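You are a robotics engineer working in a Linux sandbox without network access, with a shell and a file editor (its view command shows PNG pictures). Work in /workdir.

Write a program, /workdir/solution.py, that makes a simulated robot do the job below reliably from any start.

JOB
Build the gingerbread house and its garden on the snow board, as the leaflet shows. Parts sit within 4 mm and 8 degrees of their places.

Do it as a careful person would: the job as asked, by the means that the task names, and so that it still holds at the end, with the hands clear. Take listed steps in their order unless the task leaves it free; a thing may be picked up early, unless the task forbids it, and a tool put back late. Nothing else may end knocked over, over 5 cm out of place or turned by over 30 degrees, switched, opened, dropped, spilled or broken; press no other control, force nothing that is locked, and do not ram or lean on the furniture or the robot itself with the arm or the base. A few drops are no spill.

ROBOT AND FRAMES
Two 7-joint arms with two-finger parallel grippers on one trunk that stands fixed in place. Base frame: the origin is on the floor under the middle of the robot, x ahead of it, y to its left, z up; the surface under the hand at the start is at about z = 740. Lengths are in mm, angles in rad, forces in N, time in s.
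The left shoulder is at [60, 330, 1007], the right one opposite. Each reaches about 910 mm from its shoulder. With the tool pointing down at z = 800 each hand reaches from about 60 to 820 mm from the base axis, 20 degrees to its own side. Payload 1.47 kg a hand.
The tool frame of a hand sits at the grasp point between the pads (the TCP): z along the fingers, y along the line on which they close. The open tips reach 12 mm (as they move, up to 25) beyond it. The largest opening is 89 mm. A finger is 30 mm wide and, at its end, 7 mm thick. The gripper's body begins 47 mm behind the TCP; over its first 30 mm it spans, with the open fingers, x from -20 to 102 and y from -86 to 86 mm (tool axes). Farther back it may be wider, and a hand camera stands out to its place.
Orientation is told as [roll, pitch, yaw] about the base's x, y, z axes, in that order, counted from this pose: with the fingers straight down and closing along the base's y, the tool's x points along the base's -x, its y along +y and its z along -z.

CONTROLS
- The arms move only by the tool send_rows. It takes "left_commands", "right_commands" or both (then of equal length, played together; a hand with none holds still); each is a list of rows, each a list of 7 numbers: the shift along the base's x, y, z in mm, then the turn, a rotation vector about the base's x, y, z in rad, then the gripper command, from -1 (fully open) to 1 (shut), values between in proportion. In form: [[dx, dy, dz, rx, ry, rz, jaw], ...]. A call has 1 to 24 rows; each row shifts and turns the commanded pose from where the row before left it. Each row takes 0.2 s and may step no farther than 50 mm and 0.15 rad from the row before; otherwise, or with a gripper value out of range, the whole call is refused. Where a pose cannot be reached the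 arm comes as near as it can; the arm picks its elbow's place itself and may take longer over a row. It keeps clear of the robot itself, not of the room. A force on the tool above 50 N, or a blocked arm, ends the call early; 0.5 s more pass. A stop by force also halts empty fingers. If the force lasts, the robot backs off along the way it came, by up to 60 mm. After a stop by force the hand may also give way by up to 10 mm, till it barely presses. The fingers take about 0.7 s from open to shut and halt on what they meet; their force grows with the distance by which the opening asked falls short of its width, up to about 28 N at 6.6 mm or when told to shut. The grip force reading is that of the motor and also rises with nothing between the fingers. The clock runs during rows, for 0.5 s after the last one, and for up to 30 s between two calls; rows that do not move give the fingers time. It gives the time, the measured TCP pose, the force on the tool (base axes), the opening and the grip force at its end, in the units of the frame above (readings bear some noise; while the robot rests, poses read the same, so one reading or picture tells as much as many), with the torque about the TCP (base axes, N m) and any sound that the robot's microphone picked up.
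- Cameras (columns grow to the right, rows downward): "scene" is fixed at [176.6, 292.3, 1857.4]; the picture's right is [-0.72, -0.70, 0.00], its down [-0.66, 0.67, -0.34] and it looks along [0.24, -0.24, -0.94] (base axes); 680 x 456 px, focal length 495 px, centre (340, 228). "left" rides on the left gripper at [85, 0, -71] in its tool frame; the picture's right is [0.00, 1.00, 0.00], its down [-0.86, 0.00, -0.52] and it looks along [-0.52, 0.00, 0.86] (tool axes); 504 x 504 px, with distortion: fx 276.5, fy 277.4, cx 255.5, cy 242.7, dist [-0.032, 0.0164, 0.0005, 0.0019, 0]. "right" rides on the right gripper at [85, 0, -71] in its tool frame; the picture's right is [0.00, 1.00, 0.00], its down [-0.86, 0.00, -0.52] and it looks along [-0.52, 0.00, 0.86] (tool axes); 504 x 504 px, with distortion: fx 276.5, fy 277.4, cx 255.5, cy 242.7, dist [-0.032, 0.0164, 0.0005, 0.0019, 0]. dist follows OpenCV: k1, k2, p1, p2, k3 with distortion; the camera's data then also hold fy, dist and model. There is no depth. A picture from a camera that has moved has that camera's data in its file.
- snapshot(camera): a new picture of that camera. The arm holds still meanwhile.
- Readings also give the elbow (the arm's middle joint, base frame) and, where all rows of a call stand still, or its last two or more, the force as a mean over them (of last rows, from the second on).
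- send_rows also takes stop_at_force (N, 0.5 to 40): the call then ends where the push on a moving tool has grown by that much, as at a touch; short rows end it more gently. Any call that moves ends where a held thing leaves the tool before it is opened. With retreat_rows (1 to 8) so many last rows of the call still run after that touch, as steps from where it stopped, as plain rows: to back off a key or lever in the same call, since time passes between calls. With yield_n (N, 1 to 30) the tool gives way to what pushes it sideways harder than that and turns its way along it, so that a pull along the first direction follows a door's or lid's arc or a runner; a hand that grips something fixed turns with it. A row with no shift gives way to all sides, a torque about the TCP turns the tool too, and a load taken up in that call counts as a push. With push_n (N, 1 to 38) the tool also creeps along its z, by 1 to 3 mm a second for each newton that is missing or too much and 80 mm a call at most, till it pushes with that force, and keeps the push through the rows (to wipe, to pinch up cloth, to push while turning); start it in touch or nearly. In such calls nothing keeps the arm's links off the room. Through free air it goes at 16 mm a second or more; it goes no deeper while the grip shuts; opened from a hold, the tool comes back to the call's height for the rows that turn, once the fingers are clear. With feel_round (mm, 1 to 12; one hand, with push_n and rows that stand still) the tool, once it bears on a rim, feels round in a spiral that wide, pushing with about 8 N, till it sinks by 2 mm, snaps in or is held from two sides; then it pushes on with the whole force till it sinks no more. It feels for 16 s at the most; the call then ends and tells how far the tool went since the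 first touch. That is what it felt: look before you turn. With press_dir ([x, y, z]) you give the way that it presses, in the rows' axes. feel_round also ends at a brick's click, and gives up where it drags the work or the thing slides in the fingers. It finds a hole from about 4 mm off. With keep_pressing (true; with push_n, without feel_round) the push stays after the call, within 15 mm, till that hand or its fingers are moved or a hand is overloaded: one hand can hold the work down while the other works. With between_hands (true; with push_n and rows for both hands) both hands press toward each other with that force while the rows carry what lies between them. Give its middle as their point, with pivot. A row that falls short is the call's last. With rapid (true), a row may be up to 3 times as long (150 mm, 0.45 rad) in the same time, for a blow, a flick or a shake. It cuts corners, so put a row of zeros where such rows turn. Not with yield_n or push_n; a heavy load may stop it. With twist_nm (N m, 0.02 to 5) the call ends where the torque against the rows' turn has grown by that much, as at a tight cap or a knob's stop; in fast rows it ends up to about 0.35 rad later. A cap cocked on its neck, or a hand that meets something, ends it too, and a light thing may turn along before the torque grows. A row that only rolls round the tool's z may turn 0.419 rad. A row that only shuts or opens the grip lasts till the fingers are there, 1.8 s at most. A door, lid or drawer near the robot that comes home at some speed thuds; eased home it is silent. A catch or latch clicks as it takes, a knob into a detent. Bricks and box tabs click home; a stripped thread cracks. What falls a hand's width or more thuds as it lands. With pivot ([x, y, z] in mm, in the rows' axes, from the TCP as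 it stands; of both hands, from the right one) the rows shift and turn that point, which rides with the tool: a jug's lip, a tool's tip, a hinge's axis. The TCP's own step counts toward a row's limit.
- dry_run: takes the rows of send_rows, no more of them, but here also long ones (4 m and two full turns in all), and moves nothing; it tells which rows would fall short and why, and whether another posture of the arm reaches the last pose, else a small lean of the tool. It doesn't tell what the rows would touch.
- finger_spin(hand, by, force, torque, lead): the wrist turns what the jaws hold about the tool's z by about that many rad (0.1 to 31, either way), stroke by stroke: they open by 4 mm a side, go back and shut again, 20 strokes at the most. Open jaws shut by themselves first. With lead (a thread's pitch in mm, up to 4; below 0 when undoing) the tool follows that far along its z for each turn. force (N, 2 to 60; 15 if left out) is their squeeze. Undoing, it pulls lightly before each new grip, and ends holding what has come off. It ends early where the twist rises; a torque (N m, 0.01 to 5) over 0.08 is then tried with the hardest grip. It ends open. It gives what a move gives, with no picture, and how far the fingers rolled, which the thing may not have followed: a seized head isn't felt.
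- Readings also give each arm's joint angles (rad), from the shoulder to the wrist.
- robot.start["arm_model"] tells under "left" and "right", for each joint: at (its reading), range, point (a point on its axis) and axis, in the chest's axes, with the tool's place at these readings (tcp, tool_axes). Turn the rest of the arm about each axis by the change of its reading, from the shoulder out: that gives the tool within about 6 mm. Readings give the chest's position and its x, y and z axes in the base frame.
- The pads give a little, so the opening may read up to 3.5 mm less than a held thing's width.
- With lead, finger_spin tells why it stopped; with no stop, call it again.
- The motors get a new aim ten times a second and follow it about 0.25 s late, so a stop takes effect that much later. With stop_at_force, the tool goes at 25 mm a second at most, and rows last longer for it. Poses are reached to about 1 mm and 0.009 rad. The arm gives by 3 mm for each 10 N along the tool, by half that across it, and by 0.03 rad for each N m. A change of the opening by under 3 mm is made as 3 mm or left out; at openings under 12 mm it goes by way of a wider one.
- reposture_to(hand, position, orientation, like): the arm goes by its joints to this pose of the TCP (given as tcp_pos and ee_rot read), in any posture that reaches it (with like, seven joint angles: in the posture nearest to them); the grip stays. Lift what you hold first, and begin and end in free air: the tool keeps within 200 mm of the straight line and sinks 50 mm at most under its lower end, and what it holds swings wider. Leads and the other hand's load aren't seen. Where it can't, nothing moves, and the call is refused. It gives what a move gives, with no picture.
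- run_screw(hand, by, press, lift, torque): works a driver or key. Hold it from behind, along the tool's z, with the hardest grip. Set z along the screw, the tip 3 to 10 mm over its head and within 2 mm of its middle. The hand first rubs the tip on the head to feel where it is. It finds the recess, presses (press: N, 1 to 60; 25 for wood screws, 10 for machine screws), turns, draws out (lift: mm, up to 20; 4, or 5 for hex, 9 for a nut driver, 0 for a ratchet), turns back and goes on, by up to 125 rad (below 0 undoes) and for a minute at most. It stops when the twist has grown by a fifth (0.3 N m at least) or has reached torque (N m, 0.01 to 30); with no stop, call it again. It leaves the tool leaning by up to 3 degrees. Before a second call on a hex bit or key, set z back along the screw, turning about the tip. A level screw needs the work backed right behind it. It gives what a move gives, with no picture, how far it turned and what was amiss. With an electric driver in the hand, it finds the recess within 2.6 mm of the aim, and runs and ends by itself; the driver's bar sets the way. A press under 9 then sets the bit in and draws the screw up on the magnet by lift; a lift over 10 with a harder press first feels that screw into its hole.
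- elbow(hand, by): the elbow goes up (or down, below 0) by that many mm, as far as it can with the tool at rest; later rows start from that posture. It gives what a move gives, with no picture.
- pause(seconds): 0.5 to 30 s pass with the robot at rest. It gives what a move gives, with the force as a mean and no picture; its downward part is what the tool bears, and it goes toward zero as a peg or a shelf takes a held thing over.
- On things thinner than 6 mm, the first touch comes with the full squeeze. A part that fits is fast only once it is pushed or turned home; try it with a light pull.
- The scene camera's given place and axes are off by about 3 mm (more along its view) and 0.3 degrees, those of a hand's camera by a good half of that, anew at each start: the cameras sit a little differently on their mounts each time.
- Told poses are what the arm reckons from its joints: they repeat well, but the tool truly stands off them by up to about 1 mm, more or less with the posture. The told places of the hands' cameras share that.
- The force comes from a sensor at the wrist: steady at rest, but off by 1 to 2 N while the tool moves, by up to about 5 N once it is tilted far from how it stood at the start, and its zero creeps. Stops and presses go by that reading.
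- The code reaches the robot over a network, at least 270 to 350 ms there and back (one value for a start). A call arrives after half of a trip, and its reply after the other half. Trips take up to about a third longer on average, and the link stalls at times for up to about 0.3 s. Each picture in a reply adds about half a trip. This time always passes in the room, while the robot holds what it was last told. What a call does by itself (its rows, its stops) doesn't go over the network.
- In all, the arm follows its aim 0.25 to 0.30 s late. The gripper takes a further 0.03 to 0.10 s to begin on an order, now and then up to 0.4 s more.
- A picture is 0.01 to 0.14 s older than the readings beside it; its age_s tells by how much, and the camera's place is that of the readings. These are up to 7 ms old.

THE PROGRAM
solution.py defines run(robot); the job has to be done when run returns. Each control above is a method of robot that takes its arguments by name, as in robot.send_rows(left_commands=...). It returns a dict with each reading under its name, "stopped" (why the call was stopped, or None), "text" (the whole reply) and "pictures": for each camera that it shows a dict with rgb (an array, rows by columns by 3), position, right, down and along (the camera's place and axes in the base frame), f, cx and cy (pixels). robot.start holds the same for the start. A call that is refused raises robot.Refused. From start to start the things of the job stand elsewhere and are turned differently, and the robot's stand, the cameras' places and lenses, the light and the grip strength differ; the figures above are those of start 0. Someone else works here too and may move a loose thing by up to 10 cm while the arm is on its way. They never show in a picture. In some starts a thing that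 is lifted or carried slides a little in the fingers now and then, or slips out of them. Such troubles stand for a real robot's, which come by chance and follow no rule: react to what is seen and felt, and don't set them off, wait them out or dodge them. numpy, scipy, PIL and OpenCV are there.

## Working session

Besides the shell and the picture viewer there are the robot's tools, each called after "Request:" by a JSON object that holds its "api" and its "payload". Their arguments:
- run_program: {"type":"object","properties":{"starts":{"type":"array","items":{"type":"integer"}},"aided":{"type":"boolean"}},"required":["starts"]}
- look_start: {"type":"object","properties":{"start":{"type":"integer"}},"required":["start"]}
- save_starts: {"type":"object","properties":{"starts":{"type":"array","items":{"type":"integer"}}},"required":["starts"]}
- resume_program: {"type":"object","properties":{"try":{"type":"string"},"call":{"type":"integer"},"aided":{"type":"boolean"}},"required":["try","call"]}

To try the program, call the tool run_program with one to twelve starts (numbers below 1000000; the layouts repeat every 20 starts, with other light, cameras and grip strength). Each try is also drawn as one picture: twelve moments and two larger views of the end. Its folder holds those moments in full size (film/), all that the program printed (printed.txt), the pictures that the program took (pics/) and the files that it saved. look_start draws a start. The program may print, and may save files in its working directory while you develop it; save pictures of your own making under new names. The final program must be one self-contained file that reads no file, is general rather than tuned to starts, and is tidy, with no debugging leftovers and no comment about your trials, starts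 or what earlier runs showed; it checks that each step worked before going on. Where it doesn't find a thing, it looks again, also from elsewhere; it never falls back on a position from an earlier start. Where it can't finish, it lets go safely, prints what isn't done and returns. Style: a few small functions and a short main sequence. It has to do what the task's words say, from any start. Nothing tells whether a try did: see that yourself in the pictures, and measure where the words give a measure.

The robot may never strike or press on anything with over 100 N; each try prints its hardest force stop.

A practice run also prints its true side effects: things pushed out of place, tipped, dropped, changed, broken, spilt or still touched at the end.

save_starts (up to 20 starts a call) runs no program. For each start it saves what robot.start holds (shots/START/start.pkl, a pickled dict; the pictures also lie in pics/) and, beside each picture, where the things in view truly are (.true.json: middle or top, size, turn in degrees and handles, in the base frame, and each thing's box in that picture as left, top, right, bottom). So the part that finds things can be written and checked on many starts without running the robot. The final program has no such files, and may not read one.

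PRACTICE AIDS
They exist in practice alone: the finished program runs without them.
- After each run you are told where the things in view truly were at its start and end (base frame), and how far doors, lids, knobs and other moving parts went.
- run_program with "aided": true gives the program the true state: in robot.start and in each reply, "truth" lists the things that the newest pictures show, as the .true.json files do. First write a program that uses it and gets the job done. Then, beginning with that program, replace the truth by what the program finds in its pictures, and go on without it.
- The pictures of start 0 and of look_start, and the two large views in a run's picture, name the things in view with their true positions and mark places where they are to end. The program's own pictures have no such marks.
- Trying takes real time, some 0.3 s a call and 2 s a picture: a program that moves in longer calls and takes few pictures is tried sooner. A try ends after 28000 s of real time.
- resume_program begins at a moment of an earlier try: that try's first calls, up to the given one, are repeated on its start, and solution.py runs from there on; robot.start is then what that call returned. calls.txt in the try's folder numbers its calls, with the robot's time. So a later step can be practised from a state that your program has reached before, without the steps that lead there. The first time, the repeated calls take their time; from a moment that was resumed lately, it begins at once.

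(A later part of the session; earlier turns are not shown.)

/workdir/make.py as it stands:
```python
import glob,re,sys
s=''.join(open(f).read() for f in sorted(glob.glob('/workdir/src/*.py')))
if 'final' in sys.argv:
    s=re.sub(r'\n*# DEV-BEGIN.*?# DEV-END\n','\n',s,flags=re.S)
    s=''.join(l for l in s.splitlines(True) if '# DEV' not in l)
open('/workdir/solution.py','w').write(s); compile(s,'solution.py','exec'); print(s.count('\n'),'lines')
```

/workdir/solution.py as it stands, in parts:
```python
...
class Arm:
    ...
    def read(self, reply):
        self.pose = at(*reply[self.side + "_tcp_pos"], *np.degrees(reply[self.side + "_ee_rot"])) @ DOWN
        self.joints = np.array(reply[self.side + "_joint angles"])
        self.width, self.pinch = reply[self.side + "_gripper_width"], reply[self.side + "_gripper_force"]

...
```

```bash
cd /workdir && sed -n 186,540p solution.py
```

```text
def hand_solid(width, first=0):
    return Solid("black", *(box(*corners) for corners in hand_boxes(width)[first:-2]), spacing=500)

# ---------------------------------------------------------------- pictures

HUES = {"blue": (-0.14, 0.09), "neutral": (0.02, -0.01), "ginger": (0.44, -0.42), "wood": (0.19, -0.44),
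        "green": (-0.45, -0.65), "red": (0.87, -0.09), "yellow": (0.07, -0.88), "pink": (0.28, 0.07)}


def ramp(value, low, high):
    return np.clip((value - low) / (high - low), 0, 1)


def colour_maps(rgb):
    """For each material, how much each pixel looks like it (0 to 1)."""
    smooth = cv2.GaussianBlur(rgb, (0, 0), 0.7) + 6
    red, blue = (np.log(smooth[..., i] / smooth[..., 1]) for i in (0, 2))
    gaps = np.array([np.hypot(red - r, blue - b) for r, b in HUES.values()])
    odds = np.exp((gaps.min(0) - gaps) / 0.035)
    value, pale = smooth.max(2), smooth.min(2)
    maps = dict(zip(HUES, odds / odds.sum(0) * ramp(value, 25, 45)))
    maps["white"] = maps["neutral"] * ramp(value, 85, 125)
    maps["black"] = ramp(value, 85, 50) * ramp(np.abs(red - blue), 0.35, 0.2)
    maps["snow"] = maps["white"] * ramp(pale / cv2.dilate(pale, np.ones((11, 11))), 0.65, 0.87)
    maps["not gold"] = 1 - maps["yellow"]
    maps["striped"] = maps["white"] + maps["red"] + maps["pink"]
    maps["chocolate"] = ramp(red, 0.12, 0.22) * ramp(value, 135, 105) * ramp(red + blue, -0.15, 0.0)
    maps["surely chocolate"] = maps["chocolate"] * ramp(blue / np.maximum(red, 0.1), -0.9, -0.6)
    maps["baked"] = maps["ginger"] + maps["wood"]
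    maps["rosy"] = maps["red"] + maps["pink"]
    maps["printed"] = maps["baked"] + maps["rosy"]
    return {name: m.astype(np.float32) for name, m in maps.items()}


def edge_map(rgb):
    """For each pixel a vector as long as an edge there is clear, at twice the angle of its normal."""
    light = np.log(cv2.GaussianBlur(rgb, (0, 0), 0.7) + 12)
    squares = (cv2.Sobel(light, -1, 1, 0) + 1j * cv2.Sobel(light, -1, 0, 1)) ** 2
    strength = np.abs(squares).sum(2)
    edges = squares.sum(2) / (np.maximum(strength, 0.7 * cv2.dilate(strength, np.ones((3, 3)))) + 0.5)
    return cv2.GaussianBlur(np.dstack([edges.real, edges.imag]).astype(np.float32), (0, 0), 0.8)


def sample(image, uv):
    """The image's values at pixel places; 0 outside of it."""
    flat = np.asarray(uv, np.float32).reshape(len(uv), -1, 2)
    values = cv2.remap(image, flat[..., 0], flat[..., 1], cv2.INTER_LINEAR)
    return values.reshape(np.shape(uv)[:-1] + image.shape[2:])


def widened(mask):
    return cv2.dilate(np.float32(mask), np.ones((7, 7)))


def before_lens(ring, near=10):
    """The part of a polygon, in camera axes, that lies in front of the camera."""
    ahead = ring[:, 2] > near
    if ahead.all():
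        return ring
    steps = np.roll(ring, -1, 0) - ring
    cuts = ring + steps * (near - ring[:, 2:]) / (steps[:, 2:] + 1e-9)
    return np.stack([ring, cuts], 1)[np.c_[ahead, ahead != np.roll(ahead, -1)]]


class View:
    """A picture without distortion, with its camera's pose and its colour maps."""

    def __init__(self, picture, gains, pose):
        f, self.pose = picture["f"], pose
        self.lens = np.array([[f, 0, picture["cx"]], [0, picture.get("fy", f), picture["cy"]], [0, 0, 1]])
        rgb = (picture["rgb"] * gains).astype(np.float32)
        grid = cv2.initUndistortRectifyMap(self.lens, np.array(picture.get("dist", [0.0] * 5), float), None,
                                           self.lens, rgb.shape[1::-1], cv2.CV_32FC1)
        self.rgb = cv2.remap(rgb, *grid, cv2.INTER_CUBIC, borderMode=cv2.BORDER_REPLICATE).clip(0, 255)
        self.maps = colour_maps(self.rgb)

    def project(self, points):
        seen = carry(inv(self.pose), points) @ self.lens.T
        return seen[..., :2] / np.maximum(seen[..., 2:], 1.0)

    def cover(self, bodies, scale=1):
        """A mask of the pixels that the (solid, pose) pairs fill."""
        mask = np.zeros(np.array(self.rgb.shape[:2]) * scale, np.uint8)
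        for solid, pose in bodies:
            to_camera = inv(self.pose) @ pose
            for face in solid.faces:
                rings = [before_lens(carry(to_camera, ring)) @ self.lens.T for ring in face]
                corners = [((r[:, :2] / r[:, 2:] + 0.5) * scale - 0.5) * 16 for r in rings if len(r)]
                if corners:
                    cv2.fillPoly(mask, [c.round().astype(np.int32) for c in corners], 1, shift=4)
        return mask.astype(np.float32)

    def hidden_by(self, bodies):
        return widened(self.cover(bodies))


def outline(view, solid, pose, hidden, floor=0.0):
    """A view, a solid's colour, its edge points on the visible outline, and their outward normals in the picture."""
    points = carry(pose, solid.points)
    uv = view.project(points)
    along = view.project(points + 0.5 * solid.tangents @ pose[:3, :3].T) - uv
    length = np.linalg.norm(along, axis=1, keepdims=True) + 1e-9
    normals = along[:, ::-1] * [1, -1] / length
    filled = view.cover([(solid, pose)], 3)
    inward = np.subtract(*(sample(filled, (uv + s * normals) * 3 + 1) for s in (-0.9, 0.9)))
    keep = (uv > 8).all(1) & (uv < np.array(view.rgb.shape[1::-1]) - 9).all(1) & (points[:, 2] > floor)
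    keep &= (np.abs(inward) > 0.8) & (length[:, 0] > 0.05) & (sample(hidden, uv) == 0)
    return view, solid.colour, points[keep], (normals * np.sign(inward)[:, None])[keep]


def edge_offsets(view, colour, uv, normals, reach):
    """How far along each normal the colour ends, and whether it clearly does.  Close by, any edge will do."""
    steps = np.arange(-reach - 3, reach + 3.1, 0.5)
    line = uv[:, None] + normals[:, None] * steps[:, None]
    kernel = np.array([[1, 1, 1, 1, 1, 0, 0, 0, -1, -1, -1, -1, -1]], np.float32) / 5
    drop = cv2.filter2D(sample(view.maps[colour], line), -1, kernel)[:, 6:-6]
    if reach <= 3:
        change = cv2.filter2D(np.log(sample(view.rgb, line) + 8), -1, kernel)[:, 6:-6]
        drop = np.maximum(drop, 0.8 * np.tanh(2.5 * np.linalg.norm(change, axis=2)))
    best = np.argmax(drop - 0.25 * np.abs(steps[6:-6]) / max(reach, 6), axis=1)
    offsets, span = steps[6:-6][best], np.arange(-2.5, 2.6, 0.5)
    clear = drop[np.arange(len(uv)), best] > 0.4
    for _ in range(2):
        rgb = sample(view.rgb, uv[:, None] + normals[:, None] * (offsets[:, None] + span)[..., None])
        contrast = rgb[:, 0] - rgb[:, -1]
        share = ((rgb - rgb[:, -1:]) * contrast[:, None]).sum(2) / ((contrast ** 2).sum(1)[:, None] + 1)
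        offsets = offsets + np.clip((share[:, 1:-1].sum(1) + 0.5) * 0.5 - 2.5, -1, 1)
    return offsets, clear & (np.linalg.norm(contrast, axis=1) > 10)


def fit(outlines, frame, slack, reach=10, squash=0.0):
    """The rigid motion that brings outlines onto their pictures' edges, and the share of them that it confirms.

    slack holds how far they may be off along (mm) and about (degrees) the axes of frame,
    and squash by what part they may have given along its y.
    """
    outlines = [o for o in outlines if len(o[2])]
    slack = np.r_[slack[:3], np.radians(slack[3:]), squash, 0.3] + 1e-9
    state = np.zeros(8)  # the shift, the turn, the squash, and how much blur widens the outline

    def pixels(view, points, state):
        change = from_vector(state[:6]) @ np.diag([1, 1 + state[6], 1, 1])
        return view.project(carry(frame @ change @ inv(frame), points))

    for span in (reach, reach, max(3, reach // 2), 3, 2):
        rows, offsets = [np.zeros((0, 8))], [[]]
        for view, colour, points, normals in outlines:
            uv = pixels(view, points, state)
            found, clear = edge_offsets(view, colour, uv, normals, span)
            slopes = [((pixels(view, points, state + d) - uv) * normals).sum(1) / 1e-4 for d in np.eye(7, 8) * 1e-4]
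            rows.append(np.c_[np.transpose(slopes), np.ones(len(uv))][clear])
            offsets.append(found[clear] - state[7])
        rows, offsets, step = np.vstack(rows) * slack, np.concatenate(offsets), np.zeros(8)
        for width in np.geomspace(span, max(0.35, span / 8), 8):
            weights = 0.15 / width ** 2 / (1 + ((offsets - rows @ step) / width) ** 2) ** 2
            step = np.linalg.solve(rows.T * weights @ rows + np.eye(8), rows.T * weights @ offsets - state / slack)
        state += step * slack
    confirmed = (np.abs(offsets - rows @ step) < 1).sum()
    return frame @ from_vector(state[:6]) @ inv(frame), confirmed / max(sum(len(o[2]) for o in outlines), 30)


def foot_shift(view, solid, pose, foot, shifts, hidden):
    """Which of the shifts puts a solid's lowest edges where the snow begins, and how clearly they show there.

    A white stick is told from the snow by its shade, a plate from its own shadow by its colour.
    """
    top, channels = (1, [-2, 0, 2.5]) if solid.colour not in ("white", "black") else (15, [0, 0, 1])
    *_, points, normals = outline(view, solid, pose, view.hidden_by([view.hand]))
    heights = carry(inv(foot), points)[:, 2:]
    points, normals, heights = (values[heights[:, 0] < top] for values in (points, normals, heights))
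    sides = (np.abs(normals[:, 0]) > 0.8) & (top > 1)
    if sides.all():
        return np.zeros(3), 0.0
    uv = view.project(points + shifts[:, None] * (1 - heights / 44))
    light = np.log(cv2.GaussianBlur(view.rgb, (0, 0), 0.6) + 8) @ np.float32(channels)
    rise = np.tanh(2 * (sample(light, uv + 1.2 * normals) - sample(light, uv - 1.2 * normals)))
    rise *= 1 - sample(hidden, uv)
    clarity = rise[:, ~sides].mean(1).clip(0) * (np.abs(rise[:, sides]).sum(1) + 0.01) / (sides.sum() + 0.01)
    spread = (shifts ** 2).sum(1)
    index = np.argmax(clarity / (1 + spread / spread.max()))
    return shifts[index], np.sqrt(clarity[index])


def white_balance(rgb):
    """The gains that make the palest pixels grey."""
    pale = rgb.min(2)
    white = rgb[pale >= np.percentile(pale, 92)].mean(0)
    return white.mean() / white


def told_pose(picture):
    axes = np.array([picture["right"], picture["down"], picture["along"]]).T
    return from_vector(np.r_[picture["position"], Rotation.from_matrix(axes).as_rotvec()])


def camera_mount(view, tool):
    """The camera's pose in tool axes, from where its picture shows the open pads, and the share of them that shows."""
    hidden = view.hidden_by([(hand_solid(89, first=2), tool)])
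    motion, share = fit([outline(view, OPEN_PADS, tool, hidden)], view.pose, [2, 2, 3, 0, 0, 0.2], reach=14)
    return inv(motion @ tool) @ view.pose, share


def placed(places, points):
    """A thing's points at many places, each given as x, y, z, roll, pitch and yaw."""
    turns = Rotation.from_euler("xyz", places[:, 3:], degrees=True).as_matrix()
    return points @ turns.transpose(0, 2, 1) + places[:, None, :3]


def cells(points):
    """Where points lie on the 2 mm grid of a relief."""
    return (points[..., :2] + [0, 700]) / 2


def relief(things):
    """How high things stand over the table; a room with walls all round counts as solid."""
    heights = np.zeros((700, 550), np.float32)
    faces = [carry(t.pose, face[0]) for t in things for s in t.solids for face in s.faces]
    for face in sorted(faces, key=lambda face: face[:, 2].mean()):
        cv2.fillPoly(heights, [cells(face).round().astype(np.int32)], face[:, 2].mean() - TABLE_Z)
    return np.where(binary_fill_holes(heights > 60) & (heights < 60), np.float32(70), heights)


def unblocked(heights, points, eye):
    """Whether points can be seen from an eye, over a relief."""
    rays = points[:, None] + (eye - points[:, None]) * np.linspace(0.04, 0.3, 20)[:, None]
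    return (rays[..., 2] > TABLE_Z + sample(heights, cells(rays))).all(1)


def table_in(views):
    """Which cells of a relief lie between places where the views show the blue table."""
    y, x = np.mgrid[-700:700:2, 0:1100:2]
    blue = np.max([sample(view.maps["blue"], view.project(np.dstack([x, y, 0 * x + TABLE_Z]))) for view in views], 0)
    seen = np.argwhere(cv2.erode(blue, np.ones((11, 11))) > 0.5)[:, ::-1]
    table = np.zeros(x.shape, np.uint8)
    if len(seen):
        cv2.fillConvexPoly(table, cv2.convexHull(np.int32(seen)), 1)
    return table > 0


class Search:
    """Seeks a thing by its colours and edges, among places at which its plan can be.

    marks holds points of the plan by colour, and maps, for each view, where those colours and the edges are.
    The plan's origin is at a fixed height, or else the body's edges rest on a relief, tilted as sway allows.
    """

    def __init__(self, views, maps, marks, height, body, relief, sway):
        self.views, self.maps, self.marks, self.random = views, maps, marks, np.random.default_rng(0)
        self.height, self.body, self.relief, self.sway = height, body, relief, np.array(sway)

    def likeness(self, places):
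        """How well each view shows the marks at each place."""
        points = {colour: placed(places, marks) for colour, marks in self.marks.items()}
        return np.array([np.prod([sample(maps[c], view.project(p)).mean(1) + 0.02 for c, p in points.items()], 0)
                         for view, maps in zip(self.views, self.maps)]) ** (1 / len(points))

    def sharpness(self, places):
        """How well each view shows, at each place, those edges of a tumbled plate that face it."""
        if not self.sway.all():
            return np.ones((1, 1))
        points, tangents, caps = self.body
        starts, ends, scores = placed(places, points), placed(places, points + tangents), []
        turns = Rotation.from_euler("xyz", places[:, 3:], degrees=True).inv()
        for view, maps in zip(self.views, self.maps):
            uv, eyes = view.project(starts), turns.apply(view.pose[:3, 3] - places[:, :3])
            facing = np.maximum(eyes @ caps.T, eyes @ np.cross(tangents, caps).T) >= 0
            along = ((view.project(ends) - uv) @ [1, 1j]) ** 2 * facing
            scores.append(-(sample(maps["edges"], uv) @ [1, -1j] * along).real.sum(1) / np.abs(along).sum(1))
        return (0.4 + 2 * np.array(scores)).clip(0)

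    def lowness(self, places):
        """Lets places down onto the relief; tells how low they have come."""
        if self.sway.any():
            points = placed(places, self.body[0])
            places[:, 2] += (TABLE_Z + sample(self.relief, cells(points)) - points[..., 2]).max(1)
        return self.height - places[:, 2]

    def pooled(self, places, scores):
        """One score for each place, mostly from the views that show it; it counts less if few do."""
        shown = [unblocked(self.relief, places[:, :3], view.pose[:3, 3]) &
                 (np.abs(view.project(places[:, :3]) - view.lens[:2, 2]).max(1) < 235) for view in self.views]
        weights = np.where(shown, 1, 0.1)
        return 0.3 * (scores * weights).max(0) + 0.7 * (scores * weights).sum(0) / weights.sum(0).clip(0.6 * len(shown))

    def merit(self, places):
        return self.pooled(places, self.likeness(places) * self.sharpness(places))

    def resting_merit(self, places):
        return np.exp(self.lowness(places) / 500) * self.merit(places)

    def guesses(self, view, chance, points, count=9000):
        """Places that put one of the points on a pixel of its colour; a third of them stand on edge."""
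        rows, columns = np.nonzero(chance >= min(0.45, chance.max()))
        weights = chance[rows, columns].astype(float) ** 4 + 1e-9
        pixels = self.random.choice(np.c_[columns, rows, np.ones(len(rows))], count, p=weights / weights.sum())
        rays = pixels @ inv(view.lens).T @ view.pose[:3, :3].T
        places, upset = np.zeros((count, 6)), self.random.random((count, 1)) ** 2
        angles = self.random.uniform(-1, 1, (count, 3)) * np.c_[upset * [1, 1], np.ones(count)]
        angles[::3, :2] = np.c_[self.random.choice([-1, 1], count), self.random.uniform(-1.5, 1.5, count).round()][::3]
        places[:, 2], places[:, 3:] = self.height, angles * [*(90 * self.sway), 180]
        points = self.random.choice(points, (count, 1))
        for _ in range(3):
            marks = placed(places, points)[:, 0]
            spots = view.pose[:3, 3] + rays * ((marks[:, 2] - view.pose[2, 3]) / np.minimum(rays[:, 2], -0.01))[:, None]
            places[:, :2] += (spots - marks)[:, :2]
            self.lowness(places)
        return places

    def climb(self, places, merit, steps, scales):
        """Improves places by ever smaller random steps; gives them with the best first."""
        for scale in scales:
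            trials = places[:, None] + self.random.normal(0, scale, (len(places), 10, 6)) * steps
            trials[:, 0] = places
            trials[..., 4] = trials[..., 4].clip(-90, 90)
            scores = merit(trials.reshape(-1, 6)).reshape(-1, 10)
            places = trials[np.arange(len(places)), scores.argmax(1)]
        return places[np.argsort(-scores.max(1))]

    def distinct(self, places, count, gap):
        """The first few places that differ by a gap from those before them."""
        points, chosen = placed(places, self.body[0, ::10]), [0]
        for index in range(len(places)):
            if len(chosen) < count and np.linalg.norm(points[chosen] - points[index], axis=2).mean(1).min() > gap:
                chosen.append(index)
        return places[chosen]

    def run(self, near, radius, hints):
        """A few likely places within a radius or near hints, and how doubtful each is for not having settled."""
        guesses = [self.guesses(view, maps[colour], points) for view, maps in zip(self.views, self.maps)
                   for colour, points in self.marks.items() if colour != "blue"]
        places = np.vstack([[*near, self.height, 0, 0, 0],
                            *(p[np.hypot(*(p[:, :2] - near).T) < radius][:3000] for p in guesses)])
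        size = np.ptp(self.marks["blue"], axis=0).max() / 7
        steps = np.array([size, size, size * self.sway.any() / 2, *(15 * self.sway), 17])
        places = places[np.argsort(-self.resting_merit(places))[:500]]
        places = self.climb(places, self.resting_merit, steps, [1, 0.8, 0.6, 0.5, 0.4])
        turned = [place_of(at(*place) @ at(yaw=yaw)) * [1, 1, 1, *self.sway, 1]
                  for place in self.distinct(places, 10, size) for yaw in range(45, 360, 45)]
        places = np.vstack([self.distinct(places, 120, size / 2), turned, *hints])
        merit = self.merit if self.sway.all() else self.resting_merit
        places = self.climb(places, merit, steps, np.geomspace(0.7, 0.15, 12))
        places = self.climb(self.distinct(places, 30, size / 3), merit, steps, np.geomspace(0.3, 0.03, 16))
        likely = self.distinct(places, 5, size)
        if not self.sway.any():
            return [(place, 1.0) for place in likely]
        scales = np.geomspace(1, 0.03, 16)
        settled = self.climb(likely, self.lowness, [0, 0, 0, *(8 * self.sway), 0], scales)
        settled[:, 3:5] *= np.abs(settled[:, 3:5]) > 3
        return [*((place, 1.0) for place in self.climb(settled, self.resting_merit, [size, size, 0, 0, 0, 10], scales)),
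                *((place, 1.2) for place in likely)]


# ---------------------------------------------------------------- the arms

TRAVEL_Z, WRIST = 1040.0, 247.0
```

```bash
cd /workdir && head -3 src/b_vision.py | cat -A | cut -c1-80; sed -i '1i\\' src/b_vision.py && python3 make.py final && grep -n -B3 "^# -----" solution.py | cut -c1-60 && tail -25 solution.py && python3 -c "import ast;ast.parse(open('solution.py').read())" && cp solution.py old/final_033.py
```

```text
$
# ---------------------------------------------------------------- pictures$
$
1550 lines
12-from scipy.ndimage import binary_fill_holes
13-from scipy.spatial.transform import Rotation
14-
15:# -------------------------------------------------------
--
72-    return at(*pose[:2, 3], z, yaw=heading(pose))
73-
74-
75:# -------------------------------------------------------
--
187-    return Solid("black", *(box(*corners) for corners in
188-
189-
190:# ------------------------------------------------------
--
536-                *((place, 1.2) for place in likely)]
537-
538-
539:# ------------------------------------------------------
--
722-            self.travel(min(homes, key=lambda home: abs(
723-
724-
725:# ------------------------------------------------------
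--
945-        lollipop("red", -27), lollipop("yellow", 27)]
946-
947-
948:# ------------------------------------------------------
--
1177-    return min(options, key=lambda option: option[0])
1178-
1179-
1180:# -----------------------------------------------------
        """Sets a part down right where it is, if a hand still holds it, and takes the hands up."""
        for arm in self.arms:
            with suppress(Failure):
                if part.base is arm and arm.holds:
                    arm.feel(lifted(arm.pose, TABLE_Z - arm.pose[2, 3]), step=3)
            with suppress(Failure):
                if arm.pose[2, 3] < 1000:
                    arm.set_width(arm.width + 9)
                    arm.feel(lifted(arm.pose, 70), force=10)
        part.lose()


def run(robot):
    builder = Builder(robot)
    with suppress(Failure):
        builder.survey()
    builder.scene.allot_roofs()
    parts = builder.scene.parts
    for index, part in enumerate(parts):
        if not builder.build(part):
            print("Not built in:", ", ".join(left.name for left in parts[index:]))
            break
    for arm in builder.arms:
        with suppress(Failure):
            arm.park()
```

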